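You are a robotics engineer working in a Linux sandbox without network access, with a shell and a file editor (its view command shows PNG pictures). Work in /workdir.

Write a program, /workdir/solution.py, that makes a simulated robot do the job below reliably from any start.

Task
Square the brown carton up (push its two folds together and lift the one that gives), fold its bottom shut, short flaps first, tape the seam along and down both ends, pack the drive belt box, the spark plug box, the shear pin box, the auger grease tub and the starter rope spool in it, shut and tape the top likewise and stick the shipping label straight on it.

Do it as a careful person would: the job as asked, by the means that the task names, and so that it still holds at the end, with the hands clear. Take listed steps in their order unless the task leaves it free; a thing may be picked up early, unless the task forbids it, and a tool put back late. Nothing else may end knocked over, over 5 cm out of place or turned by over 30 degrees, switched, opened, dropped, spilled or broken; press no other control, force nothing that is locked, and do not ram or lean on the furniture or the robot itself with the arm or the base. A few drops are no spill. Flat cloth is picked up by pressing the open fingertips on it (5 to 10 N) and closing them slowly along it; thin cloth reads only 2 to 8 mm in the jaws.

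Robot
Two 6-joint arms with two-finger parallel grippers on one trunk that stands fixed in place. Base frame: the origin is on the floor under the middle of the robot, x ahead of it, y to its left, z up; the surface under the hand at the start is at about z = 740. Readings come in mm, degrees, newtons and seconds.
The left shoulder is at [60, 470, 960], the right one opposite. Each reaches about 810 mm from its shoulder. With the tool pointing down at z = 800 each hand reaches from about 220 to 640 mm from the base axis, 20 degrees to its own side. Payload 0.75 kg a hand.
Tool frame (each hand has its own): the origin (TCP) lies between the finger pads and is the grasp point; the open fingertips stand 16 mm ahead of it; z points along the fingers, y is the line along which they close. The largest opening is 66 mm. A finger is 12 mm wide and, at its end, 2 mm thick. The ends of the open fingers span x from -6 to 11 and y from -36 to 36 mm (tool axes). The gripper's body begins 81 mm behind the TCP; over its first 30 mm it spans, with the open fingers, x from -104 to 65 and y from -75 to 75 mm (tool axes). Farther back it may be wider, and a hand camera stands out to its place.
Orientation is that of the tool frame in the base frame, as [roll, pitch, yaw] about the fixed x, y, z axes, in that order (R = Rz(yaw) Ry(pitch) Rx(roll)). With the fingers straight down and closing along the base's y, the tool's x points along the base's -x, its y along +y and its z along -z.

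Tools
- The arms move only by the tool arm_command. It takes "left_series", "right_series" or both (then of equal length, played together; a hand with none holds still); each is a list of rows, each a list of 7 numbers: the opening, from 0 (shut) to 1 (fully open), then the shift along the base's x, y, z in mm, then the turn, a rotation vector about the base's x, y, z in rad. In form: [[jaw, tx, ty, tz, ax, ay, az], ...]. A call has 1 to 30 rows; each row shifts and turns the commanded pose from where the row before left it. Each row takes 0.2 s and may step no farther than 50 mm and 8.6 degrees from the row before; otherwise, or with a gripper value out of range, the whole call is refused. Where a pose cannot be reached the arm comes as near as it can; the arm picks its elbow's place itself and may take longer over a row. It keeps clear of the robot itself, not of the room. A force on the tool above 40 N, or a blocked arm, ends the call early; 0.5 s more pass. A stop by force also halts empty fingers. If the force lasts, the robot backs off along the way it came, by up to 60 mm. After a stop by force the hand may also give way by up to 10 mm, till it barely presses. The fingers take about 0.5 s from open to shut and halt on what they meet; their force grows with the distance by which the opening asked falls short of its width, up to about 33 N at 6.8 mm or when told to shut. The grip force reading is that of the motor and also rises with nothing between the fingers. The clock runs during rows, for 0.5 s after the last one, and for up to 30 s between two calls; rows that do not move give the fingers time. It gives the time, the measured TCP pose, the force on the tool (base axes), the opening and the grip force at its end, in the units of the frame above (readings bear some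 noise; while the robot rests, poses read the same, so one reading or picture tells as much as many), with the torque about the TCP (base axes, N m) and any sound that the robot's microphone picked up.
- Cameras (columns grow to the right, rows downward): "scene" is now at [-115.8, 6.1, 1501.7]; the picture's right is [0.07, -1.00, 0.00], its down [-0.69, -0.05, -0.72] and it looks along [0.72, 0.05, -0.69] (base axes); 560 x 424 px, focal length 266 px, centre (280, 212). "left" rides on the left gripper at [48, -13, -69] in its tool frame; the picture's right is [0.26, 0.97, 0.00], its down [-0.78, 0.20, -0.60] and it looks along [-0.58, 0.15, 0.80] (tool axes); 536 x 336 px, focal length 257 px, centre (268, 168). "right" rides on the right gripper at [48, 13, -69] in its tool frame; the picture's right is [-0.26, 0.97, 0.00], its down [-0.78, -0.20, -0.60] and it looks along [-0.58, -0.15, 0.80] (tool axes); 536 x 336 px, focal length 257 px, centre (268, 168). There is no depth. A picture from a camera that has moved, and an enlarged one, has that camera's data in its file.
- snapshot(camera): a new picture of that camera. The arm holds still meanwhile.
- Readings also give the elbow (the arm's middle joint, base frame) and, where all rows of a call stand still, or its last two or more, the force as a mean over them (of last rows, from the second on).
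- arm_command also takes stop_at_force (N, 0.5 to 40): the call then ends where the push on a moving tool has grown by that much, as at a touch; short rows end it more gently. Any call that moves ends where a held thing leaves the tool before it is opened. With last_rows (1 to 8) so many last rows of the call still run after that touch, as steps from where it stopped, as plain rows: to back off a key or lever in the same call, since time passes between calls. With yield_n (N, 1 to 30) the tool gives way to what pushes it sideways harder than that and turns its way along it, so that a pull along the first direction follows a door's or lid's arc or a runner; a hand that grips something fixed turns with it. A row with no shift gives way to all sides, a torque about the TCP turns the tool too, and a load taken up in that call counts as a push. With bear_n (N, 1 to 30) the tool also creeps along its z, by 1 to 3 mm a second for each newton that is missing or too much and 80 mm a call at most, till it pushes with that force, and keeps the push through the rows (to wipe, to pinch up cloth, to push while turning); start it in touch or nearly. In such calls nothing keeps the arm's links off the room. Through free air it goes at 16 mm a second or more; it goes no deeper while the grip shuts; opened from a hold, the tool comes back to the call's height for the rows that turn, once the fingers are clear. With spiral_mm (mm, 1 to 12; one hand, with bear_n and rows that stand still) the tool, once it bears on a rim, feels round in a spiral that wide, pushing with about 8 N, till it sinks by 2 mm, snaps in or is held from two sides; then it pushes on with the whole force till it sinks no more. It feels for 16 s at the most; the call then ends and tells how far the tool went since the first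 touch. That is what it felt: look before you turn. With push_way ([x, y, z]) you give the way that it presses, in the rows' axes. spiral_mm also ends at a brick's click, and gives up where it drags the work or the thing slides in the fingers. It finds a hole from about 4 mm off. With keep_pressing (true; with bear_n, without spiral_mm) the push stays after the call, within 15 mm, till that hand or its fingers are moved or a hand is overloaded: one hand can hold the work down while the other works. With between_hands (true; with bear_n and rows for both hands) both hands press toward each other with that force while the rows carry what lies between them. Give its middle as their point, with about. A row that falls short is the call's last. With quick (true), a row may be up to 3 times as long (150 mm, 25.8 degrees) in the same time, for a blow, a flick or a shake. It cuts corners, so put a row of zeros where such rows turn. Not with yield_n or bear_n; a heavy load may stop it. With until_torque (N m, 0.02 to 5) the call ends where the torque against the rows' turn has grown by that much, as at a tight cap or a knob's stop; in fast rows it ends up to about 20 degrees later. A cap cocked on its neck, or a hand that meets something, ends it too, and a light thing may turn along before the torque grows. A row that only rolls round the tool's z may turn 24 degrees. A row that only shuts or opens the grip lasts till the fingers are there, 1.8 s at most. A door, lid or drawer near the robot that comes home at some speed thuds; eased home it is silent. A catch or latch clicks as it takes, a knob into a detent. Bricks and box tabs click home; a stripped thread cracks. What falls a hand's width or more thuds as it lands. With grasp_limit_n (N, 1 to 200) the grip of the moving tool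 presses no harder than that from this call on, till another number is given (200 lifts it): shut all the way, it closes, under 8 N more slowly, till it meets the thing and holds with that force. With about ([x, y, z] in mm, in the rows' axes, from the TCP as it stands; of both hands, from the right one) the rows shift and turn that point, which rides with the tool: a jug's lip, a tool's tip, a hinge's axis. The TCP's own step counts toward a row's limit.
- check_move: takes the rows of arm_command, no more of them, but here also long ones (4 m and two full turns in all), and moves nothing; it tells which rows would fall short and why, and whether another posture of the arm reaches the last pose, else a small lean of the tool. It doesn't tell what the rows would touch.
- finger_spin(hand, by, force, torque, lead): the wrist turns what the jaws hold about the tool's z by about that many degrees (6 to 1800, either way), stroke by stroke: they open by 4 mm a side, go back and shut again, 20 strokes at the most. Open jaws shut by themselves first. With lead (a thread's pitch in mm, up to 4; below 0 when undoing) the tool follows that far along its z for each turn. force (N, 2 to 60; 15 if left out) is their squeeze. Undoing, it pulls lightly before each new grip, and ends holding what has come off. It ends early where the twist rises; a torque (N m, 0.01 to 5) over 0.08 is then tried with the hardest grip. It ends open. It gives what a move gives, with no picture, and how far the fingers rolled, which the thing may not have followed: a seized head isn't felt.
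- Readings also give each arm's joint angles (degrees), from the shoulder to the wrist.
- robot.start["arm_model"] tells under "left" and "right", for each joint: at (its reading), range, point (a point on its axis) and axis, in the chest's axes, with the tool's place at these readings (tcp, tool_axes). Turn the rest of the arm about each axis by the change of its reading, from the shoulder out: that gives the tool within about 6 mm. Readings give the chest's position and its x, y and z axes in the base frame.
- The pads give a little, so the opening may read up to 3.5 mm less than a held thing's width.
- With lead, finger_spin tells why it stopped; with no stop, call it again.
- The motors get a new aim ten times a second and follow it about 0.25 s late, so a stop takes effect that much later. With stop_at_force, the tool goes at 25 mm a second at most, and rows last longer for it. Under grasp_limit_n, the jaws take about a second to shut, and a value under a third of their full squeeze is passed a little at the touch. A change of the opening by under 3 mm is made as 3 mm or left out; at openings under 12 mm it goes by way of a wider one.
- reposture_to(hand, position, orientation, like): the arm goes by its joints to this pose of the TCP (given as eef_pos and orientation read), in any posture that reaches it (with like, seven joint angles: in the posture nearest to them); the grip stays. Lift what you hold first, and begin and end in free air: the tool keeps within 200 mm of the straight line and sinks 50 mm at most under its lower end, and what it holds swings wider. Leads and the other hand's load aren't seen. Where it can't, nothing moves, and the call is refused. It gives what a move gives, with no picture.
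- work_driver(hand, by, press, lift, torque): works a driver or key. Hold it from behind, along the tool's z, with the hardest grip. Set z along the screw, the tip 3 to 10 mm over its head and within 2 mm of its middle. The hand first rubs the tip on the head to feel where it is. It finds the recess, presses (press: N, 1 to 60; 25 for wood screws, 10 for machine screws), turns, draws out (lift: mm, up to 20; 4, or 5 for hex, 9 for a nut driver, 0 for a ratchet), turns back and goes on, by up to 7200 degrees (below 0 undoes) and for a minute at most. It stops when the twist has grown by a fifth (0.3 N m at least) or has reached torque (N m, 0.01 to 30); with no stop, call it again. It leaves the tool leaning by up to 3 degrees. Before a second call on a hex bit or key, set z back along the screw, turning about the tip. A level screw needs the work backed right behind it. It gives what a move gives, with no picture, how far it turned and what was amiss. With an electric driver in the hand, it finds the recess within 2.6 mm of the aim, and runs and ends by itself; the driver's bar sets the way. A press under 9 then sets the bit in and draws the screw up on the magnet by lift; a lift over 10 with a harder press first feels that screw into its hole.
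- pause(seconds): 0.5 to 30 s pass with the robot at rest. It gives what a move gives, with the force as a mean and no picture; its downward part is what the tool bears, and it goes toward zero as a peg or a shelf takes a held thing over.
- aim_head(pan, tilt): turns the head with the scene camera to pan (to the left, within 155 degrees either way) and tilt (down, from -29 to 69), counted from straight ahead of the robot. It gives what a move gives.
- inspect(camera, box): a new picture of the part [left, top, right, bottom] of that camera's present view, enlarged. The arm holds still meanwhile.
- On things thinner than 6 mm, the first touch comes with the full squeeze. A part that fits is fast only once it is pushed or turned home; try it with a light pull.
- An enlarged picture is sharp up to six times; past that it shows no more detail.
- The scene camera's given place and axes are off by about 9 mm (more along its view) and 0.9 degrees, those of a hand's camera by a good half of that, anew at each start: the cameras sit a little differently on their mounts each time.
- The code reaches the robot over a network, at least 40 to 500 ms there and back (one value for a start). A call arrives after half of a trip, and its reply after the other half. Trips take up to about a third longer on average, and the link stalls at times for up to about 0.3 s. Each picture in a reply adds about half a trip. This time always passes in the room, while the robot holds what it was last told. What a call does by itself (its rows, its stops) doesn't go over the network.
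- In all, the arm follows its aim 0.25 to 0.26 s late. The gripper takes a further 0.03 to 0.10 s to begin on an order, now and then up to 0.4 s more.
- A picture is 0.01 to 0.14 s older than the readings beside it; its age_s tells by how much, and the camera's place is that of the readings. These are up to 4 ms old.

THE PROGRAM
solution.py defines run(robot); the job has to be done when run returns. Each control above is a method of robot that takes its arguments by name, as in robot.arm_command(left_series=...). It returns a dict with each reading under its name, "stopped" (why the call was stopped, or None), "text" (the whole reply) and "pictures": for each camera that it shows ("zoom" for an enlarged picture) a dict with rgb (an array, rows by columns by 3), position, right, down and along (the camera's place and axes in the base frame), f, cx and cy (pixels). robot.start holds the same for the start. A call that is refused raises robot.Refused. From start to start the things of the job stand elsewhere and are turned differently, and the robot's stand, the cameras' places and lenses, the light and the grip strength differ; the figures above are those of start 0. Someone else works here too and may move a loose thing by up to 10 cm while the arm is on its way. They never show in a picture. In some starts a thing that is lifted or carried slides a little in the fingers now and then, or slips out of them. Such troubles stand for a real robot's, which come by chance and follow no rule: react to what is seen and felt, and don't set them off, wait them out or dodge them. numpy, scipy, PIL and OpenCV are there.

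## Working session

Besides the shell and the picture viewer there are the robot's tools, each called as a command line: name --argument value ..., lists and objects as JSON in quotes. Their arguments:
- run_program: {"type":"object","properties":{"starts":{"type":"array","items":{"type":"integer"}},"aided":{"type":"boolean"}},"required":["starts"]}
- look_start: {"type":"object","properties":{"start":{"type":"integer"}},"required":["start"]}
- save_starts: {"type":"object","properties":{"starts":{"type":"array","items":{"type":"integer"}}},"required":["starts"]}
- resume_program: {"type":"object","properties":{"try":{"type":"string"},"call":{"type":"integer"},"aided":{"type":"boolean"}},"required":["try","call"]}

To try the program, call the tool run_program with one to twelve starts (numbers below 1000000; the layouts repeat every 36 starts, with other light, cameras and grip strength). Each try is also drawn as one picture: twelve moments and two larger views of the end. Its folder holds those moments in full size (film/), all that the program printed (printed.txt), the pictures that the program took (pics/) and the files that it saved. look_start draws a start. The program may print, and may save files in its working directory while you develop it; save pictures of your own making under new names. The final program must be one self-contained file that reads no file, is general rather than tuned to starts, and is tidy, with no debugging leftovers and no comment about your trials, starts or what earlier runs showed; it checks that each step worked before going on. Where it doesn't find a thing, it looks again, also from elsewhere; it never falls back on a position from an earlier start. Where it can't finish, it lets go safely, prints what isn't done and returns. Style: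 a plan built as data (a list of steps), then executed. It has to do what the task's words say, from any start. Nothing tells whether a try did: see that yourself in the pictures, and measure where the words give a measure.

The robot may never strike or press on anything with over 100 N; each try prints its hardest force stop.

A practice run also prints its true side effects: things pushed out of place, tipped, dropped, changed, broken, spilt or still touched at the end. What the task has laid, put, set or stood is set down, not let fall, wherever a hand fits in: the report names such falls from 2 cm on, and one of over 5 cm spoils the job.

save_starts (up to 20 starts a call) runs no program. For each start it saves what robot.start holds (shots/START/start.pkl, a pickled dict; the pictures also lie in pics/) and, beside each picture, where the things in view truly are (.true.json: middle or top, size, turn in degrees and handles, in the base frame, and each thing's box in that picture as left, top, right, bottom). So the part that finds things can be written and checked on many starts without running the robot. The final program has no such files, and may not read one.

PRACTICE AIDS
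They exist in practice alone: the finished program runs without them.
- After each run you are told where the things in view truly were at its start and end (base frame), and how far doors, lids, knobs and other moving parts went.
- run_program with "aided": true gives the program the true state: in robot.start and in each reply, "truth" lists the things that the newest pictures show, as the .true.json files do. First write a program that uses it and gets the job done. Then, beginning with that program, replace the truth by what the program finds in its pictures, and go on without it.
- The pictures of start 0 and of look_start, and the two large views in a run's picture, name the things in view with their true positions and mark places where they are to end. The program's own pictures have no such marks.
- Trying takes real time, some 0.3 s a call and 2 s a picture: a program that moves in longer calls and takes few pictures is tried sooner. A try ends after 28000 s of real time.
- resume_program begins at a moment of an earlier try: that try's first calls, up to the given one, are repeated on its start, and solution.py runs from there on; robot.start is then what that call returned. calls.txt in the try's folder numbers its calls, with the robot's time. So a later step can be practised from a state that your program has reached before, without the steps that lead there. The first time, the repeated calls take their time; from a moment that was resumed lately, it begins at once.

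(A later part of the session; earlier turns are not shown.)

```bash
cd /workdir && cat s2/b_rig.py
```

```text
# ---------------------------------------------------------------- moving the arms

# In degrees: what each joint gives for a newton metre on the tool, and how it sags and sticks under the arm's own weight.
COMPLIANCE = vec(0.3, 0.25, 0.22, 0.5, 0.3, 2.0)
SAG = vec(0, 0.11, 0.05, 0.3, 0.25, 0)
FRICTION, FRICTION_GROWTH = vec(0.19, 0.43, 0.22, 0.15, 0.22, 0.17), vec(0, 0.06, 0.05, 0.1, 0, 0)
HOME = vec(5, -15, 110, 0, 80, 0)
NO_FORCE = np.zeros(3)

Way = namedtuple('Way', 'score margin path postures')


def softness(hand, q, force, load):
    """Degrees by which each joint is sent beyond its place: to push with a force, against sag and against friction."""
    run, elbow, wrist = limbs(hand, q + 0.01 * np.eye(7, 6))
    lifting = 8 * elbow[:, 2] + 17.5 * wrist[:, 2] + 5.5 * run.p[:, 2]
    work = np.array([run.p @ (force + load * Z), lifting, load * run.p[:, 2]])
    push, own, carried = np.degrees(work[:, :6] - work[:, 6:]) / 10
    return COMPLIANCE * push, SAG * own, FRICTION + FRICTION_GROWTH * np.abs(own + carried)


def joint_track(hand, postures):
    """Postures a row apart that go by the joints through the given ones."""
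    track = [postures[0]]
    for a, b in zip(postures, postures[1:]):
        run = forward(hand, np.linspace(a, b, 9))
        shift, spin = np.max([run[i].gap(run[i + 1]) for i in range(8)], axis=0) * 8
        track += list(np.linspace(a, b, 2 + int(max(shift / 40, spin / 7.5, np.abs(b - a).max() / 10)))[1:])
    return np.array(track)


def nearly_straight(bend):
    """A posture in free air with the wrist bent a little one way or the other."""
    return vec(5, -15, 125, 0, 20 * np.sign(bend), 0)


def spare(room):
    """The least room along a track beyond what is wanted, which is little at its ends and 25 mm on the way."""
    ramp = 2.0 * np.arange(len(room)) - 4
    return (room - np.minimum(25, np.minimum(room[0] + ramp, room[-1] + ramp[::-1]))).min()


class Arm:
    """What is known of one arm and its hand."""

    def __init__(self):
        self.offset = np.zeros(6)  # true joint angles less the readings
        self.mount = np.zeros(6)  # true place of the hand camera against the given one
        self.aim = None  # the posture that it was last sent to, while it presses on something
        self.lag, self.strain = np.zeros(6), np.zeros(6)
        self.opening = OPENING
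        self.load, self.held = 0.0, np.zeros((0, 4))  # the weight of what it holds, and balls around that in the tool's axes

    def unload(self):
        self.load, self.held = 0.0, np.zeros((0, 4))


class Rig:
    """The two arms. Goals are true poses; joint offsets, friction and softness are made up for in the rows."""

    def __init__(self, robot):
        self.robot = robot
        self.reply = dict(robot.start)
        self.arms = {h: Arm() for h in HANDS}
        self.sounds = ''

    def call(self, name, **arguments):
        try:
            reply = getattr(self.robot, name)(**arguments)
        except self.robot.Refused as refusal:
            raise Stuck(f'{name} was refused: {refusal}') from None
        self.reply.update(reply)
        self.sounds += str(reply.get('heard') or '')
        return reply

    def read_joints(self, hand):
        """The motors' angles, refined by the finer reading of the tool's pose."""
        q = np.delete(self.reply[hand + '_joint angles'], 2)
        R = Rotation.from_euler('xyz', self.reply[hand + '_orientation'], degrees=True).as_matrix()
        finer = wrap(inverse(hand, Pose(self.reply[hand + '_eef_pos'], R), np.sign(q[4]) or 1) - q)
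        return q + finer if np.abs(finer).max() < 1 else q

    def joints(self, hand):
        return self.read_joints(hand) + self.arms[hand].offset

    def pose(self, hand):
        return forward(hand, self.joints(hand))

    def tip(self, hand):
        return self.pose(hand) @ (TIP * Z)

    def width(self, hand):
        return self.reply[hand + '_width']

    def is_borne(self, hand, force=20):
        """Whether something under the hand pushes it up with more than so many newtons."""
        return self.reply[hand + '_contact_force'][2] > force

    def aim(self, hand):
        return self.joints(hand) if self.arms[hand].aim is None else self.arms[hand].aim

    def goal(self, hand):
        """Where the hand is, or is meant to be while it presses."""
        return forward(hand, self.aim(hand))

    def commands(self, hand, track, push):
        """Poses to command along a track of true postures, building up a push (N) over the first rows."""
        arm = self.arms[hand]
        out = []
        for i, q in enumerate(track):
            give, sag, friction = softness(hand, q, push, arm.load)
            if i:
                change = (give - arm.strain) / max(1, min(4, len(track)) - i)
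                arm.strain = arm.strain + change
                arm.lag = np.clip(arm.lag + 12 * (q - track[i - 1] + change), -friction, friction)
            out.append(q + sag + arm.strain + arm.lag)
        run = forward(hand, np.array(out) - arm.offset)
        return [run[i] for i in range(len(out))]

    def drive(self, tracks, push):
        """Plays tracks of postures together; a stop or a row that falls short raises Stuck."""
        runs = subdivide({h: self.commands(h, t, push.get(h, NO_FORCE)) for h, t in tracks.items()}, 49, 8.5)
        rows = {h + '_series': np.c_[np.full(len(run.p) - 1, self.arms[h].opening / OPENING), np.diff(run.p, axis=0),
                                     rotvec(run.R[1:] @ run.R[:-1].transpose(0, 2, 1))].tolist() for h, run in runs.items()}
        for h, track in tracks.items():
            self.arms[h].aim = track[-1] if h in push else None
        for i in range(0, len(next(iter(rows.values()))), 30):
            reply = self.call('arm_command', **{name: series[i:i + 30] for name, series in rows.items()})
            if reply['stopped'] or 'out of reach' in reply['text']:
                for h in tracks:
                    self.arms[h].aim, self.arms[h].lag, self.arms[h].strain = None, np.zeros(6), np.zeros(6)
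                raise Stuck(f'a move ended early: {reply["stopped"] or "out of reach"}')

    def move(self, paths, step=25.0, push=None, jaws=None, rest=0):
        """Moves hands along straight lines through waypoints; push gives the force of each hand that is in touch."""
        paths, push, jaws = {h: p if isinstance(p, list) else [p] for h, p in paths.items()}, push or {}, jaws or {}
        for h in (*push, *jaws):
            paths.setdefault(h, [self.goal(h)])
        tracks = {}
        for h, run in subdivide({h: [self.goal(h)] + p for h, p in paths.items()}, step, min(6.5, step / 2)).items():
            track = follow(h, run, np.sign(self.aim(h)[4]))
            track += 360 * np.round((self.aim(h) - track[0]) / 360)
            if slack(track) < min(-5, slack(track[0]) - 1):
                raise Stuck(f'the {h} hand cannot reach {np.round(run.p[-1])}')
            tracks[h] = np.vstack([track] + [track[-1]] * rest)
        for h, opening in jaws.items():
            self.arms[h].opening = opening
        self.drive(tracks, push)

    def press(self, push, rest=3):
        self.move({}, push=push, rest=rest)

    def bear_down(self, hand, force):
        """Presses a hand on what it touches until it reads about so many newtons."""
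        push = 0
        for _ in range(2):
            push += 0.7 * (force - self.reply[hand + '_contact_force'][2])
            self.press({hand: -push * Z})

    def wait(self, seconds):
        self.call('pause', seconds=seconds)

    def grip(self, jaws):
        self.move({}, jaws=jaws, rest=3)

    def limit_grip(self, hand, force):
        still = [self.arms[hand].opening / OPENING, *[0] * 6]
        self.call('arm_command', grasp_limit_n=force, **{hand + '_series': [still] * 4})

    def settle(self, goals, within=2.0):
        """Corrects free hands until they are within some millimetres of their goals."""
        for _ in range(3):
            off = {h: g for h, g in goals.items() if max(self.pose(h).gap(g)) > within and not self.is_borne(h)}
            if off:
                self.move(off)

    def balls(self, hand, track, opening=None):
        """Balls around the fingers with what they hold, and around the rest of the arm."""
        arm = self.arms[hand]
        fingers, body = arm_balls(hand, track, arm.opening if opening is None else opening)
        return np.concatenate([fingers, placed(forward(hand, np.atleast_2d(track)), arm.held)], 1), body

    def room(self, hand, track, blocks):
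        """For each posture of a track, the room to the blocks and to the other arm where it is now."""
        balls = np.concatenate(self.balls(hand, track), 1)
        others = np.concatenate(self.balls(OTHER[hand], self.joints(OTHER[hand])), 1)
        to_shoulder = clearance(balls[:, :-LINK_BALLS], [SHOULDERS[hand]])
        return np.min([clearance(balls, blocks), to_shoulder, between(balls, others)], axis=0)

    def apart(self, tracks, openings):
        """For each step of two tracks, the room between the arms."""
        steps = np.arange(max(map(len, tracks.values())))
        tracks = {h: track.take(steps, 0, mode='clip') for h, track in tracks.items()}
        return between(*(np.concatenate(self.balls(h, track, openings.get(h)), 1) for h, track in tracks.items()))

    def route(self, hand, q, blocks):
        """A track through free air to a posture, over whatever is in the way; None if there is none."""
        def raised(posture, degrees):
            return posture - degrees * np.eye(6)[1]

        def drawn_in(posture, lift):
            return np.r_[raised(HOME, lift)[:3], posture[3:]]

        now, best = self.joints(hand), (-np.inf, None)
        lifts = [(8, 0), (0, 8), (8, 8), (18, 0), (0, 18), (18, 18), (30, 30)]
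        detours = [[]] + [[raised(now, a), raised(q, b)] for a, b in lifts]
        detours += [[raised(now, a), drawn_in(now, a), drawn_in(q, a), raised(q, a)] for a in (0, 12, 25)]
        for detour in detours:
            track = joint_track(hand, [now, *detour, q])
            room = self.room(hand, track, [BENCH, *blocks])
            if room.min() >= min(5, room[0] - 5, room[-1] - 5) and spare(room) > best[0]:
                best = spare(room), track
            if best[0] >= 0:
                break
        return best[1]

    def travel(self, postures, blocks, openings=None):
        """Takes hands to postures by their joints: together where that is safe, else one after the other."""
        openings = {h: (openings or {}).get(h, self.arms[h].opening) for h in postures}
        postures = {h: q for h, q in postures.items()
                    if np.abs(self.joints(h) - q).max() > 2.5 or openings[h] != self.arms[h].opening}
        for hand in postures:
            self.arms[hand].opening = openings[hand]
        if len(postures) == 2 and all(self.joints(h)[4] * q[4] > 0 for h, q in postures.items()):
            tracks = {h: self.route(h, q, blocks) for h, q in postures.items()}
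            if all(track is not None for track in tracks.values()) and spare(self.apart(tracks, {}) - 15) >= 0:
                return self.drive(tracks, {})
        for hand, q in postures.items():
            if self.joints(hand)[4] * q[4] < 0:
                self.go(hand, nearly_straight(-q[4]), blocks)
                self.reposture(hand, nearly_straight(q[4]))
            self.go(hand, q, blocks)

    def go(self, hand, q, blocks):
        track = self.route(hand, q, blocks)
        if track is None:
            raise Stuck(f'the {hand} hand has no free way')
        self.drive({hand: track}, {})

    def reposture(self, hand, q):
        """Swings the wrist through its straight position, which rows cannot do."""
        arm, now = self.arms[hand], self.joints(hand)
        pose = forward(hand, q - arm.offset)
        self.call('reposture_to', hand=hand, position=pose.p.tolist(), like=np.insert(q - arm.offset, 2, 0).tolist(),
                  orientation=Rotation.from_matrix(pose.R).as_euler('xyz', degrees=True).tolist())
        arm.aim, arm.lag, arm.strain = None, FRICTION * np.sign(q - now), np.zeros(6)

    def ways(self, hand, options, blocks, touched, opening, enough, breadth=0):
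        """The best ways for a hand to follow one of some paths, given as (cost, waypoints); a low score is good.

        The margin is the least of the joints' slack and the room left. The fingers may meet the bench and the touched blocks.
        """
        found = []
        for cost, path in sorted(options, key=lambda option: option[0]):
            if found and cost - enough > min(way.score for way in found) + breadth:
                break
            corners = Pose([p.p for p in path], [p.R for p in path])
            for bend in (1, -1):
                postures = inverse(hand, corners, bend)
                if slack(postures) < -2:
                    continue
                track = follow(hand, subdivide({hand: path}, 30, 12)[hand], bend)
                read = track - self.arms[hand].offset
                margin = min(enough, slack(read) - 1, slack(track) + 2, (bend * read[:, 4]).min() - 12)
                if margin > 0:
                    fingers, body = self.balls(hand, track, opening)
                    margin = min(margin, clearance(fingers, blocks).min(), clearance(body, [BENCH, *blocks, *touched]).min(),
                                 clearance(body[:, :-LINK_BALLS], [SHOULDERS[hand]]).min())
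                if margin > 0:
                    score = cost + 0.005 * np.abs(track[0] - HOME).sum() + (bend < 0) - margin
                    found.append(Way(score, margin, path, postures))
        return sorted(found, key=lambda way: way.score)

    def choose(self, variants, blocks, touched, openings, enough=12.0):
        """Among variants, each {hand: options}, the best {hand: way} in which the arms keep clear of each other."""
        found = []
        for variant in variants:
            ways, breadth = [], 8 * (len(variant) - 1)
            for hand, options in variant.items():
                ways.append(self.ways(hand, options, blocks, touched, openings[hand], enough, breadth) if all(ways) else [])
            found += [(sum(way.score for way in together), dict(zip(variant, together)))
                      for together in itertools.product(*ways)]
        best = np.inf, None
        for score, choice in sorted(found, key=lambda pair: pair[0]):
            if score - enough >= best[0]:
                break
            tracks = {hand: way.postures for hand, way in choice.items()}
            gap = min(enough, self.apart(tracks, openings).min() - 3) if len(tracks) == 2 else enough
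            if gap > 0 and score - gap < best[0]:
                best = score - gap, choice
        if best[1] is None:
            raise Stuck('the hands cannot get there')
        return best[1]
```

```bash
cd /workdir && cat s2/c_sight.py
```

```text
# ---------------------------------------------------------------- pictures

# Tests on a pixel's tones, which count from those of the bench's wood.
COLOURS = {'green': lambda light, rg, gb: (rg < -0.13) & (gb - rg > 0.15),
           'blue': lambda light, rg, gb: (rg < -0.14) & (gb < -0.38),
           'yellow': lambda light, rg, gb: (rg < 0.19) & (rg > -0.13) & (gb > 0.45),
           'red': lambda light, rg, gb: (rg > 0.35) & (gb < 0.3 * rg - 0.05),
           'orange': lambda light, rg, gb: (rg > 0.16) & (gb > 0.22),
           'warm': lambda light, rg, gb: rg > 0.17,
           'brown': lambda light, rg, gb: (rg - 0.3 * np.minimum(gb, 0.1) > 0.027) & (gb > -0.12),
           'grey': lambda light, rg, gb: (np.abs(rg + 0.1) < 0.13) & (gb < -0.12),
           'dark': lambda light, rg, gb: (rg < 0.1) & (gb < -0.08) & (light < -0.5),
           'pale': lambda light, rg, gb: (np.abs(rg + 0.1) < 0.12) & (gb < -0.12) & (light > -0.45),
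           'white': lambda light, rg, gb: (np.abs(rg + 0.1) < 0.12) & (gb < -0.12) & (light > -0.1)}


class View:
    """A picture with the place of its camera (columns of R: right, down, along)."""

    def __init__(self, picture, wood):
        self.rgb, self.wood, self.known = np.asarray(picture['rgb']), wood, {}
        self.f, self.middle = picture['f'], vec(picture['cx'], picture['cy']) - 0.5
        given = np.column_stack([picture['right'], picture['down'], picture['along']])
        self.place = self.given = Pose(picture['position'], Rotation.from_matrix(given).as_matrix())

    def pixels(self, points):
        d = (np.asarray(points, float) - self.place.p) @ self.place.R
        return self.middle + self.f * d[..., :2] / np.maximum(d[..., 2:], 1e-3)

    def rays(self, pixels):
        """Directions, in the camera's axes, through pixels."""
        flat = (np.asarray(pixels, float) - self.middle) / self.f
        return np.concatenate([flat, np.ones_like(flat[..., :1])], -1)

    def holds(self, pixels, margin=2):
        return np.all((pixels > margin) & (pixels < vec(*self.rgb.shape[1::-1]) - 1 - margin), -1)

    @cached_property
    def tones(self):
        return blur(tones(self.rgb), 0.8) - np.float32(self.wood)

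    @cached_property
    def contrast(self):
        """The squares and the product of how fast the tones change to the right and downward."""
        right, down = (cv2.Sobel(self.tones, -1, *order) * np.float32([1, 2, 2]) / 8 for order in ((1, 0), (0, 1)))
        return blur(np.stack([right * right, 2 * right * down, down * down], -1).sum(2), 1.2)

    def sharpness(self, pixels, along):
        """From -1 to 1, how plainly the picture has edges that run along some directions through some pixels."""
        (a, b), c = along.T, sample(self.contrast, pixels[None])[0].T
        over = np.sqrt(np.maximum(0, c[0] * b * b - c[1] * a * b + c[2] * a * a))
        on = np.sqrt(np.maximum(0, c[0] * a * a + c[1] * a * b + c[2] * b * b))
        return (over - on) / (np.abs(over - on) + 0.02)

    def shows(self, colour):
        return COLOURS[colour](*np.moveaxis(self.tones, -1, 0))

    def patches(self, colour):
        """The contours of the patches of a colour, with the print on them."""
        mask = grown(grown(self.shows(colour), 1), -1).astype(np.uint8)
        return cv2.findContours(mask, cv2.RETR_EXTERNAL, cv2.CHAIN_APPROX_SIMPLE)[0]

    def evidence(self, colour):
        """How much each pixel speaks for a thing of a colour; where it is dark, an arm may be in front of it."""
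        if colour.startswith('not '):
            return -self.evidence(colour[4:])
        if colour not in self.known:
            evidence = np.where(self.shows('dark'), -0.3, -1).astype(np.float32)
            self.known[colour] = blur(cv2.drawContours(evidence, self.patches(colour), -1, 1, cv2.FILLED), 1.2)
        return self.known[colour]

    def outline(self, points):
        return cv2.convexHull(np.clip(self.pixels(points), -4000, 4000).astype(np.float32))[:, 0]

    def covered(self, outlines):
        mask = np.zeros(self.rgb.shape[:2], np.uint8)
        for outline in outlines:
            cv2.fillConvexPoly(mask, np.int32(16 * outline), 1, shift=4)
        return mask

    def total(self, evidence, outlines):
        mask = self.covered(outlines)
        return cv2.mean(evidence, mask)[0] * cv2.countNonZero(mask)

    def hidden(self, point, blocks):
        """The pixels at which some blocks are in front of a thing at a point."""
        def parted(block):
            near, far = block.pose.inv() @ [self.place.p, point]
            return np.any((near * np.sign(far) < block.half) & (np.abs(far) > block.half))

        return self.covered([self.outline(block.corners()) for block in blocks if parted(block)])


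def on_level(place, rays, z=TABLE):
    """Where rays from a camera meet a level plane."""
    d = rays @ place.R.T
    return place.p + d * ((z - place.p[2]) / np.minimum(d[..., 2:], -1e-3))


def nudged(place, change):
    """A camera's place after a small shift (mm) and turn (degrees) in its own axes."""
    return place @ Pose(change[:3], from_rotvec(np.radians(change[3:])))


def sample(image, pixels):
    pixels = np.asarray(pixels, np.float32)
    return cv2.remap(image, pixels[..., 0], pixels[..., 1], cv2.INTER_LINEAR, borderMode=cv2.BORDER_REPLICATE)


def blur(image, sigma):
    return cv2.GaussianBlur(image, (0, 0), sigma)


def grown(mask, radius):
    """A mask widened, or with a radius under zero narrowed, by so many pixels."""
    disc = cv2.getStructuringElement(cv2.MORPH_ELLIPSE, (2 * abs(radius) + 1,) * 2)
    return (cv2.dilate if radius > 0 else cv2.erode)(mask.astype(np.uint8), disc) > 0


def tones(rgb):
    """Log brightness, red against green and green against blue."""
    r, g, b = np.moveaxis(np.log(rgb.astype(np.float32) + 8), -1, 0)
    return np.stack([(r + g + b) / 3, r - g, g - b], -1)


def climb(score, x, steps, halvings):
    """Improves some numbers, a step in one of them at a time, with ever finer steps; gives the score and the numbers."""
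    x, best = np.array(x, float), score(x)
    for step in 0.5 ** np.arange(halvings + 1)[:, None] * steps:
        for _ in range(4):
            before = best
            for change in (*np.diag(step)[step > 0], *-np.diag(step)[step > 0]):
                while (new := score(x + change)) > best:
                    x, best = x + change, new
            if best == before:
                break
    return best, x


class Likeness:
    """How well a view shows a thing whose convex parts are given as (points, colour), where it is not hidden."""

    def __init__(self, view, parts, hidden=0):
        self.view, self.parts = view, [(points, view.evidence(colour) * (1 - hidden)) for points, colour in parts]

    def total(self, pose):
        return sum(self.view.total(evidence, [self.view.outline(pose @ points)]) for points, evidence in self.parts)

    def share(self, pose):
        return self.total(pose) / sum(cv2.contourArea(self.view.outline(pose @ points)) + 1 for points, _ in self.parts)

    def fit(self, pose, turns=True):
        """The best level pose near a given one."""
        def moved(x):
            return pose @ level(*x[:2], 0, x[2])

        pose = moved(climb(lambda x: self.total(moved(x)), np.zeros(3), (8, 8, 8 * turns), 4)[1])
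        return Sighting(self.share(pose), pose)


Sighting = namedtuple('Sighting', 'share pose')
NOTHING = Sighting(-1, None)


def best_of(sightings):
    return max(sightings, key=lambda sighting: sighting.share, default=NOTHING)


def search(view, parts, z, yaws, region, blocks):
    """Where in a region, at a height and not behind some blocks, a view shows a thing best, sought by its first part."""
    (key, colour), found = parts[0], []
    for patch in sorted(view.patches(colour), key=cv2.contourArea)[-25:]:
        pixel = np.mean(cv2.boxPoints(cv2.minAreaRect(patch)), axis=0)
        point = on_level(view.place, view.rays(pixel), z + key[:, 2].mean())
        starts = [level(*point, yaw) @ Pose(-key.mean(0)) for yaw in yaws]
        size = cv2.contourArea(patch) / max(cv2.contourArea(view.outline(start @ key)) + 1 for start in starts)
        line = np.linspace(point, view.place.p, 200)
        if region.distance(point) < -5 and 0.15 < size < 1.3 and all(b.distance(line).min() > 4 for b in blocks):
            likeness = Likeness(view, parts, view.hidden(point, blocks))
            found.append(likeness.fit(max(starts, key=likeness.total), len(yaws) > 1))
    return best_of(found)


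# Short pieces of the four edges of a panel that reaches from -1 to 1: the middle and the span of each.
EDGES = np.array([(t, 0, side, 1 / 7, 0, 0) for t in np.linspace(-13 / 14, 13 / 14, 14) for side in (-1, 1)]
                 + [(side, 0, t, 0, 0, 2 / 7) for t in np.linspace(-6 / 7, 6 / 7, 7) for side in (-1, 1)])


class CartonLikeness:
    """How well a view shows a carton: by its brown, which counts for little before some printed blocks, and by its edges."""

    def __init__(self, view, printed):
        doubtful = view.covered(view.outline(block.corners()) for block in printed)
        self.view, self.in_sight = view, 1 - np.float32(view.covered([view.outline(STAND.corners())]))
        self.brown = self.in_sight * np.minimum(view.evidence('brown'), 1 - 0.8 * np.float32(doubtful))

    def area(self, panels):
        return self.view.total(self.brown, [self.view.outline(panel.corners()) for panel in panels])

    def edges(self, panels):
        """Sharpness and length of each piece of edge in sight; pieces that fall together share their length."""
        view = self.view
        p, R, half = (np.array(v) for v in zip(*(([panel.pose.p], panel.pose.R, [panel.half]) for panel in panels)))
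        points = (EDGES[:, :3] * half @ R.transpose(0, 2, 1) + p).reshape(-1, 3)
        spans = (EDGES[:, 3:] * half @ R.transpose(0, 2, 1)).reshape(-1, 3)
        own, eye = (points - p) @ R, (view.place.p - p) @ R
        way = own[..., 1:2] / (own[..., 1:2] - eye[..., 1:2])
        crosses = (np.abs(own + way * (eye - own)) < half - 1)[..., ::2].all(-1)
        behind = (way[..., 0] > 0) & (np.abs(own[..., 1]) > 1) & crosses
        seen = ~behind.any(0) & view.holds(view.pixels(points)) & (sample(self.in_sight, view.pixels(points)[None])[0] > 0.5)
        if not seen.any():
            return np.zeros(1), np.ones(1)
        pixels = np.float32(view.pixels(points[seen]))
        spans = np.float32(view.pixels((points + spans)[seen])) - pixels
        along = spans / length(spans)[:, None]
        on, off = (np.abs(pixels @ axis.T - (pixels * axis).sum(1)) for axis in (along, along[:, ::-1] * np.float32([1, -1])))
        together = np.clip(1.5 - off / 5, 0, 1) * np.maximum(0, 1 - on / length(spans)) * (along @ along.T) ** 2
        return view.sharpness(pixels, along), length(spans) / together.sum(1)

    def total(self, carton):
        panels = carton.panels()
        sharpness, lengths = self.edges(panels)
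        return self.area(panels) + 20 * (sharpness - 0.35) @ lengths

    def share(self, carton):
        sharpness, lengths = self.edges(carton.panels())
        return sharpness @ lengths / lengths.sum()

    def place(self, carton, by_edges):
        """The carton, moved as a whole to where it fits best."""
        def score(x):
            moved = carton.changed(np.r_[x, np.zeros(5)])
            return self.total(moved) if by_edges else self.area(moved.panels())

        steps = vec(4, 4, 2) if by_edges else vec(24, 24, 12)
        return carton.changed(np.r_[climb(score, np.zeros(3), steps, 2)[1], np.zeros(5)])

    def fit(self, expected):
        """The carton with its place, shear and flaps fitted; a flap is sought from where it was to where it should be."""
        def score(x):
            return self.total(carton.changed(x)) - 10 * np.minimum(np.abs(x[4:]), 40).sum()

        def scanned(x, i, changes):
            return max((np.r_[x[:i], change, x[i + 1:]] for change in (x[i], *changes)), key=score)

        carton, x = self.place(self.place(expected, False), True), np.zeros(8)
        loose = carton.loose_sides
        for halvings in (1, 2):
            x = scanned(x, 3, range(-24, 25, 4) if carton.shear > 10 else ())
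            for side in loose:
                undone = expected.former[side] - expected.flaps[side]
                x = scanned(x, 4 + side, np.arange(min(undone, 0) - 24, max(undone, 0) + 25, 4))
            x = climb(score, x, vec(2, 2, 1, 2, *(2 * (side in loose) for side in range(4))), halvings)[1]
        carton = carton.changed(x)
        return Sighting(self.share(carton), carton)


# ---------------------------------------------------------------- calibration on the grain of the bench

# The bench as seen from above, a millimetre to the pixel: rows run along x, columns along y.
CORNER = vec(140, -760, TABLE)
CHART = CORNER + np.moveaxis(np.indices((660, 1520, 1)), 0, -1)[:, :, 0]
MID_BENCH = (np.abs(CHART[..., 0] - 475) < 215) & (np.abs(CHART[..., 1]) < 600)


def wood_tones(views):
    """The tones in which a camera shows the bench's wood."""
    found = []
    for view in views:
        pixels = view.pixels(CHART[::8, ::8][MID_BENCH[::8, ::8]])
        rgb = sample(view.rgb, pixels[None])[0]
        light, rg, gb = tones(rgb).T
        wood = view.holds(pixels) & (rgb.max(-1) < 252) & (np.abs(gb - 0.31) < 0.19) & (np.abs(rg - 0.125) < 0.175)
        if wood.sum() > 100:
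            found.append(np.median(tones(rgb[wood & (light > np.percentile(light[wood], 85) - 0.2)]), axis=0))
    if not found:
        raise Stuck('a camera does not find the bench')
    return np.median(found, axis=0)


def wood_grain(view, likely):
    """The fine pattern of the bare wood that a view shows, free of light and shade, and where that wood is."""
    pattern, bare = np.zeros(likely.shape, np.float32), np.zeros(likely.shape, bool)
    coarse, reach = CHART[::10, ::10], 2 * (view.place.p[2] - TABLE)
    cells = 10 * np.argwhere(view.holds(view.pixels(coarse)) & (length(coarse - view.place.p) < reach))
    if len(cells) < 80:
        return pattern, bare
    window = tuple(slice(a, b + 1) for a, b in zip(cells.min(0), cells.max(0)))
    pixels = view.pixels(CHART[window])
    chart = sample(view.rgb, pixels)
    seen = view.holds(pixels) & (length(CHART[window] - view.place.p) < reach)
    lit = seen & likely[window] & (chart.max(-1) > 90)
    if lit.sum() < 5000:
        return pattern, bare
    tone = blur(tones(chart), 1.5)
    tone -= np.median(tone[lit & (tone[..., 0] > np.percentile(tone[lit, 0], 85) - 0.25)], axis=0)
    wood = seen & (np.abs(tone[..., 0] + 0.05) < 0.33) & (np.abs(tone[..., 1]) < 0.06) & (np.abs(tone[..., 2]) < 0.16)
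    wood = grown(grown(grown(wood, 6), -15), 5) & grown(seen, -4)
    light, weight = tones(chart)[..., 0] * wood, wood.astype(np.float32)
    fine, broad = (blur(light, s) / (blur(weight, s) + 1e-6) for s in (1.3, 6))
    pattern[window], bare[window] = np.tanh((fine - broad) / 0.04) * wood, wood
    return pattern, bare


class Grain:
    """The pattern of the bench top as the scene camera shows it, to which the hand cameras are tied."""

    def __init__(self, views):
        patterns, bare = np.sum([wood_grain(view, MID_BENCH) for view in views], axis=0, dtype=np.float32)
        self.pattern, self.bare, self.place = patterns / np.maximum(bare, 1), bare > 0, views[0].place

    def bench(self, nearer=0):
        """The room above the bench, as far as its wood is seen to reach and so many millimetres nearer."""
        wood = CHART[self.bare]
        middle, size, yaw = cv2.minAreaRect(np.float32(np.vstack([wood, wood - nearer * X])[:, :2]))
        return Block(level(*middle, TABLE, yaw), (*size, 600))

    def swung(self, view, own, reach):
        """A camera's place, turned by up to so many degrees so that the grain it shows lies best on the pattern."""
        cells = np.argwhere(np.abs(own) > 0.25)
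        cells = tuple(cells[np.random.default_rng(0).permutation(len(cells))[:1000]].T)
        rays = ((CHART[cells] - view.place.p) @ view.place.R).astype(np.float32)
        target, best = blur(self.pattern, 1.5), (0.0, view.place)
        across, eye = np.arange(-reach, reach + 0.1, 0.6), np.float32(view.place.p - CORNER)
        for roll in np.arange(-reach, reach + 0.1, 1.2):
            turns = view.place.R @ from_rotvec(np.radians(grid(across, across, [roll])))
            d = rays @ turns.transpose(0, 2, 1).astype(np.float32)
            hits = eye[:2] - d[..., :2] * (eye[2] / d[..., 2:])
            scores = sample(target, hits[..., ::-1]) @ own[cells]
            if scores.max() > best[0]:
                best = scores.max(), Pose(view.place.p, turns[scores.argmax()])
        return best[1]

    def matches(self, own, own_bare, reach, half=20):
        """Patches found in both patterns: their points in each, and weights that tell how sure each direction is."""
        found, edge = [], half + reach
        filled = cv2.blur((own_bare & self.bare).astype(np.float32), (2 * half + 1, 2 * half + 1))
        for i, j in edge + half * np.argwhere(filled[edge:-edge:half, edge:-edge:half] > 0.7):
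            fit = cv2.matchTemplate(self.pattern[i - edge:i + edge + 1, j - edge:j + edge + 1],
                                    own[i - half:i + half + 1, j - half:j + half + 1], cv2.TM_CCOEFF_NORMED)
            a, b = np.unravel_index(fit.argmax(), fit.shape)
            if fit[a, b] < 0.6 or not (0 < a < 2 * reach and 0 < b < 2 * reach):
                continue
            c = fit[a - 1:a + 2, b - 1:b + 2].astype(float)
            twist = (c[0, 2] + c[2, 0] - c[0, 0] - c[2, 2]) / 4
            bend, ways = np.linalg.eigh([[2 * c[1, 1] - c[0, 1] - c[2, 1], twist], [twist, 2 * c[1, 1] - c[1, 0] - c[1, 2]]])
            slope = vec(c[2, 1] - c[0, 1], c[1, 2] - c[1, 0]) / 2
            peak = vec(a, b) - reach + np.clip(ways @ (ways.T @ slope / np.maximum(bend, 0.01)), -1, 1)
            weight = (ways * np.sqrt(np.maximum(bend - 0.008, 0) / (1.05 - fit[a, b]))).T
            found.append((CHART[i, j], CHART[i, j] + [*peak, 0], weight))
        return [np.array(column) for column in zip(*found)] if len(found) >= 15 else None

    def tie(self, view, reach):
        """Rays of a hand camera and of the scene camera that meet on the bench, with their weights; None if unsure."""
        own, own_bare = wood_grain(view, self.bare)
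        if own_bare.sum() < 8000:
            return None
        view.place = self.swung(view, own, reach)
        for search in (9, 4):
            found = self.matches(*wood_grain(view, self.bare), search)
            if found is None:
                return None
            rays, (points, weights) = view.rays(view.pixels(found[0])), found[1:]
            change = least_squares(lambda c: np.r_[misses(nudged(view.place, c), rays, points, weights).ravel(), c / 30],
                                   np.zeros(6), loss='cauchy', f_scale=0.5).x
            view.place = nudged(view.place, change)
        good = length(misses(view.place, rays, points, weights)) < 1.0
        if good.sum() < max(15, 0.6 * len(good)):
            return None
        return rays[good], (points[good] - self.place.p) @ self.place.R, weights[good]


def misses(place, rays, points, weights):
    return np.einsum('nij,nj->ni', weights, (on_level(place, rays) - points)[:, :2])


# How far the joints, a hand camera's mount (twice) and the scene camera may be from what is given for them.
ARM_DOUBT = vec(1.5, 1.5, 1.5, 3, 3, 3, 4, 4, 6, 0.5, 0.5, 0.5)
DOUBT = np.r_[ARM_DOUBT, ARM_DOUBT, 7, 7, 18, 0.9, 0.9, 0.9]


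def calibrate(ties, scene):
    """Joint offsets and camera mounts of both arms, and the scene camera's error, that make the ties agree."""
    def tie_misses(x):
        for hand, joints, mount, rays, scene_rays, weights in ties:
            own = x[12 * HANDS.index(hand):][:12]
            place = nudged(forward(hand, joints + own[:6]) @ mount, own[6:])
            yield misses(place, rays, on_level(nudged(scene, x[24:]), scene_rays), weights).ravel()

    def residuals(x):
        return np.concatenate([x / DOUBT] + [m * t / np.sqrt(len(m) + 60) for m, t in zip(tie_misses(x), trust)])

    x = np.zeros(30)
    for _ in range(5):
        spread = np.array([np.sqrt(np.mean(m ** 2)) for m in tie_misses(x)])
        trust = 5 / np.median(spread) / (1 + (spread / np.median(spread) / 2) ** 2)
        x = least_squares(residuals, x, x_scale=DOUBT, max_nfev=3).x
    return x
```

```bash
cd /workdir && cat s2/d_things.py s2/e_eyes.py
```

```text
# ---------------------------------------------------------------- the things on the bench

LONG, SHORT, WALL, FLAP, BOARD = 220.0, 150.0, 101.0, 76.0, 3.2
SHORT_SIDES, LONG_SIDES = (0, 2), (1, 3)
HALF = vec(LONG / 2 + BOARD, SHORT / 2 + BOARD)
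ON_FLAPS, UPRIGHT = 916.5, 844.0  # height of the rim
FLAT_TOP, FLOOR = 751.0, 747.0


class Carton:
    """Four walls and eight flaps.

    The frame lies in the middle of the rim that is being worked on, with x along the seam and z out of the opening.
    Sides 0 to 3 face +x, +y, -x and -y; shear is the angle between the walls; flaps count inward from in line with them.
    """

    name = 'carton'

    def __init__(self, rim, shear, flaps, far_flaps, taped=()):
        self.rim, self.shear, self.flaps, self.far_flaps = rim, shear, vec(*flaps), vec(*far_flaps)
        self.former = vec(*flaps)  # the flaps as they were last seen
        self.taped = list(taped)  # the parts of the tape that lie on this rim

    @classmethod
    def lying(cls, middle, yaw, shear=2.0):
        """The carton on its front wall, with its bottom as the rim."""
        R = np.column_stack([heading(yaw), -Z, heading(yaw + 90)])
        middle = vec(*middle[:2], TABLE + BOARD + SHORT / 2 * sin(shear))
        return cls(Pose(middle + WALL / 2 * R[:, 2], R), shear, [0] * 4, [0] * 4)

    @property
    def middle(self):
        return self.rim @ (-WALL / 2 * Z)

    @property
    def pose(self):
        return Pose(self.middle, self.rim.R)

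    @property
    def stands(self):
        return self.rim.R[2, 2] > 0.9

    @property
    def is_flat(self):
        return self.shear < 10

    @property
    def loose_sides(self):
        """The sides whose flaps are in sight and free to swing."""
        if self.taped or not self.stands:
            return ()
        return range(4) if self.flaps[list(LONG_SIDES)].min() < 35 else LONG_SIDES

    def holds(self, point):
        x, y, z = self.rim.inv() @ point
        return self.stands and abs(x) < HALF[0] and abs(y) < HALF[1] and -WALL < z < -30

    def at(self, rim):
        return Carton(rim, self.shear, self.flaps, self.far_flaps, self.taped)

    def changed(self, by):
        """The carton after changes of its x, y and heading, of its shear and of its four flaps."""
        shear = max(2, self.shear + by[3])
        if self.stands:
            rim = self.rim.turned(Z, by[2]).shifted(vec(*by[:2], 0))
        else:
            rim = Carton.lying(self.middle[:2] + by[:2], self.rim.yaw + by[2], shear).rim
        return Carton(rim, shear, self.flaps + by[4:], self.far_flaps, self.taped)

    def facing_left(self):
        """The same carton with its frame turned, if need be, so that side 0 is the one for the left hand."""
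        if cos(self.rim.yaw - 125) > 0:
            return self
        return Carton(self.rim.rolled(), self.shear, np.roll(self.flaps, 2), np.roll(self.far_flaps, 2), self.taped)

    def from_other_end(self):
        order = [0, 3, 2, 1]
        return Carton(self.rim @ Pose(-WALL * Z, turn(X, 180)), 180 - self.shear, self.far_flaps[order], self.flaps[order])

    def wall(self, side):
        """A wall's frame, in the middle of its edge at the rim: x along that edge and y outward."""
        middle = (LONG / 2 * X, SHORT / 2 * heading(self.shear))[side % 2] * (1 if side < 2 else -1)
        R = turn(Z, (self.shear - 180, 0, self.shear, 180)[side])
        return self.rim @ Pose(middle + BOARD / 2 * R[:, 1], R)

    def flap(self, side, angle, far=False):
        """A flap's frame, in the middle of its crease: x along the crease, y out of its outer face, z to its free edge."""
        drop = 4.0 * (side in SHORT_SIDES)
        crease = Pose((drop - WALL) * Z, turn(Y, 180)) if far else Pose(-drop * Z)
        return self.wall(side) @ crease @ Pose(0 * Z, turn(X, angle))

    def panels(self, without=()):
        """Walls, flaps (but for those on some sides of the rim) and far flaps, as blocks."""
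        walls, flaps, far_flaps = [], [], []
        for side, width in enumerate((SHORT, LONG) * 2):
            height = WALL - 8.0 * (side in SHORT_SIDES)
            walls.append(Block(self.wall(side) @ Pose(-WALL / 2 * Z), (width + BOARD, BOARD, height)))
            middle, size = Pose(FLAP / 2 * Z), (width - 4, BOARD, FLAP)
            far_flaps.append(Block(self.flap(side, self.far_flaps[side], True) @ middle, size))
            if side not in without:
                flaps.append(Block(self.flap(side, self.flaps[side]) @ middle, size))
        return walls + flaps + far_flaps

    def blocks(self):
        if self.is_flat:
            return [Block(level(*self.middle, self.rim.yaw), (LONG + SHORT + 4, WALL + 2 * FLAP, 14))]
        return self.panels()


def box(middle, size):
    return middle + CORNERS * size / 2


def drum(diameter, *heights, middle=(0, 0, 0)):
    return np.array([diameter / 2 * heading(a) + z * Z for a in range(0, 360, 15) for z in heights]) + middle


class Thing:
    """Something rigid that lies level, with its frame at a height z; its pose is None while it is not known or is held.

    It is known by its parts, (points, colour), and kept clear of as boxes, (middle, size).
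    """

    yaws = range(0, 360, 15)
    middle, radius = 0 * Z, 110  # of a close look
    pose = None
    grip = None  # the tool in its frame, once it is taken
    packed = False

    def blocks_at(self, pose):
        return [Block(pose @ Pose(middle), size) for middle, size in self.boxes]

    def blocks(self):
        return self.blocks_at(self.pose) if self.pose else []


class Good(Thing):
    """One of the things to pack: its length, width and height, its slot (x, y) in the carton, and its colour or its parts."""

    def __init__(self, name, size, slot, looks):
        self.name, self.size, self.slot, self.is_round = name, vec(*size), slot, not isinstance(looks, str)
        self.parts = looks if self.is_round else [(box(0, self.size), looks)]
        self.yaws = [0] if self.is_round else range(0, 180, 15)
        self.z = TABLE + self.size[2] / 2

    def outline(self):
        """Points on its edges, in its own frame."""
        if self.is_round:
            return np.array([heading(a) + z * Z for a in range(0, 360, 30) for z in (-1, 1)]) * self.size / 2
        return grid(np.linspace(-1, 1, 5), (-1, 1), (-1, 1)) * self.size / 2

    def blocks(self):
        if self.pose is None or self.packed:
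            return []
        if self.is_round:
            return [Block(self.pose.rolled(a), self.size * [0.92, 0.4, 1]) for a in (0, 45, 90, 135)]
        return [Block(self.pose, self.size)]


GOODS = [('drive belt box', (115, 48, 26), (-40, -33), 'green'),
         ('spark plug box', (86, 26, 24), (-57, 33), 'yellow'),
         ('shear pin box', (64, 42, 28), (60, -33), 'blue'),
         ('auger grease tub', (49, 49, 36), (17, 33), [(drum(49, 18, z), 'red') for z in (-14, 11, 18)]),
         ('starter rope spool', (48, 48, 30), (73, 33), [(drum(39, 15), 'pale'), (drum(48, 15), 'grey')])]

ROLLER = 12.0
ROLL = vec(-105.5, 59.5, 0)
GUN_BALLS = np.vstack([[[x, 33.5, 0, 18] for x in (-280, -250, -220, -170, -140)],
                       [[*(ROLL + z * Z + 42 * heading(a)), 12] for a in range(0, 360, 40) for z in (-15, 15)],
                       grid((-70, -35, 0), [0], (-16, 16), [12])])
GUN_GRIP = Pose([-204, 33.5, -9.4], axes(leaning(X, 50), -Y))  # the tool in the frame of the gun as it hangs in the jaws


class Gun(Thing):
    """Its frame lies in its roller, with x from the handle to the head and z along the roller's axle."""

    name, z = 'tape gun', TABLE + 29
    middle, radius = vec(-140, 20, 0), 170
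    head = [(drum(73, 24, middle=ROLL + [1, 1.5, 0]), 'red'), (drum(108, -24, 24, middle=ROLL + [1, 1.5, 0]), 'warm'),
            (drum(2 * ROLLER, 24, middle=(0, 1.5, 0)), 'dark')]
    parts = [*head, (box(vec(-228, 34, 0), vec(127, 17, 31)), 'red')]
    boxes = [((-234, 33.5, 0), (120, 22, 32)), (ROLL, (108, 108, 56)), ((-85, 22, 0), (196, 68, 56))]
    taken_at = None  # the tool's pose as it took the handle, until the gun is back there


LABEL = box(0, vec(114, 76, 0))


class Feeder(Thing):
    """Its frame lies in the middle of the waiting label, with x from the label's free end inward."""

    name, z = 'label', TABLE + 75
    yaws = range(-75, 76, 15)
    parts = [(LABEL, 'white'), (box(69 * X, vec(14, 90, 0)), 'dark'),
             *((box(vec(30, y, 0), vec(80, 10, 0)), 'dark') for y in (-48, 48))]
    boxes = [((26, 0, -38), (118, 120, 74))]


class Leaflet(Thing):
    """The board with the instructions; its frame lies in the middle of its foot, with x toward its back."""

    def __init__(self, pose=None):
        self.pose = pose

    board = Block(Pose([66, 0, 132], turn(Y, 27)), (10, 420, 297))
    parts = [(board.pose @ box(-115 * Z, vec(0, 420, 67)), 'white'), (box(-20 * X, vec(40, 420, 0)), 'not white')]

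    def blocks(self):
        return [Block(self.pose @ self.board.pose, 2 * self.board.half)] if self.pose else []


# ---------------------------------------------------------------- looking

# Postures, left and right, from which the hand cameras see the bench at many angles.
SURVEY_POSTURES = [((63, 39, 61, -49, 89, -150), (34, -5, 92, 16, 88, 63)),
                   ((55, 33, 48, -28, 78, -123), (22, -7, 111, 10, 53, 129)),
                   ((51, -3, 132, -80, 36, -44), (50, 31, 61, -16, 62, 150)),
                   ((24, 16, 80, 21, 75, 12), (60, 17, 78, 10, 67, 105)),
                   ((32, 21, 72, -2, 76, 96), (46, 51, 37, 40, 88, 22)),
                   ((7, 14, 104, 45, 71, 95), (72, 19, 75, -33, 75, -78)),
                   ((39, 0, 110, -24, 51, 104), (54, 16, 97, -49, 32, -148)),
                   ((39, 39, 35, 25, 90, 129), (29, 10, 90, 26, 82, -30))]
UNSEEN = [STAND, Block(Pose([450, 0, 780]), (600, 1400, 80)), *Leaflet(Pose([590, 0, TABLE])).blocks()]


class Cameras:
    """Takes pictures and gives them with the true places of their cameras."""

    def __init__(self, rig):
        self.rig = rig
        self.scene_error = np.zeros(6)
        self.scene, self.bench = None, None
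        self.field = None  # where things may lie: the bench, with the strip of it that the robot's stand can hide
        self.wood = dict.fromkeys(('scene', *HANDS), np.zeros(3))

    def whole(self):
        self.scene = View(self.rig.call('snapshot', camera='scene')['pictures']['scene'], self.wood['scene'])
        self.scene.place = nudged(self.scene.given, self.scene_error)
        return self.scene

    def zoom(self, point, radius):
        """An enlarged picture from the scene camera that shows so many millimetres around a point."""
        size = vec(*self.scene.rgb.shape[1::-1])
        depth = (point - self.scene.place.p) @ self.scene.place.R[:, 2]
        half = np.clip(self.scene.f * radius / depth, 35, 200) * size / size[1]
        middle = np.clip(self.scene.pixels(point), half, size - half)
        part = [int(round(v)) for v in (*(middle - half), *(middle + half))]
        view = View(self.rig.call('inspect', camera='scene', box=part)['pictures']['zoom'], self.wood['scene'])
        view.place = nudged(view.given, self.scene_error)
        return view

    def tiles(self):
        return [self.zoom(vec(x, y, TABLE), 150) for x in (330, 580) for y in (480, 160, -160, -480)]

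    def overview(self):
        return [self.zoom(vec(450, y, TABLE), 245) for y in (400, 0, -400)]

    def mount(self, hand, view):
        return forward(hand, self.rig.read_joints(hand)).inv() @ view.given

    def from_hand(self, hand):
        view = View(self.rig.call('snapshot', camera=hand)['pictures'][hand], self.wood[hand])
        view.place = nudged(self.rig.pose(hand) @ self.mount(hand, view), self.rig.arms[hand].mount)
        return view

    def calibrate(self):
        """Finds the joints' offsets and the cameras' true places, by tying what the hands see to what the head sees."""
        self.rig.call('aim_head', pan=0, tilt=52)
        self.scene_error = np.zeros(6)
        self.whole()
        views, ties = {'scene': self.tiles(), 'left': [], 'right': []}, []
        grain = Grain(views['scene'])
        for postures in SURVEY_POSTURES:
            self.rig.travel(dict(zip(HANDS, np.array(postures, float))), UNSEEN)
            for hand in HANDS:
                view = self.from_hand(hand)
                views[hand].append(view)
                tie = grain.tie(view, 7.2)
                if tie:
                    ties.append((hand, self.rig.read_joints(hand), self.mount(hand, view), *tie))
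        self.rig.travel(dict.fromkeys(HANDS, HOME), UNSEEN)
        if min(sum(tie[0] == hand for tie in ties) for hand in HANDS) < 4:
            raise Stuck('a hand camera does not find the bench')
        x = calibrate(ties, grain.place)
        for arm, own in zip(self.rig.arms.values(), x[:24].reshape(2, 12)):
            arm.offset, arm.mount = own[:6], own[6:]
        self.scene_error, self.bench, self.field = x[24:], grain.bench(), grain.bench(60)
        self.wood = {camera: wood_tones(own) for camera, own in views.items()}
        self.whole()
```

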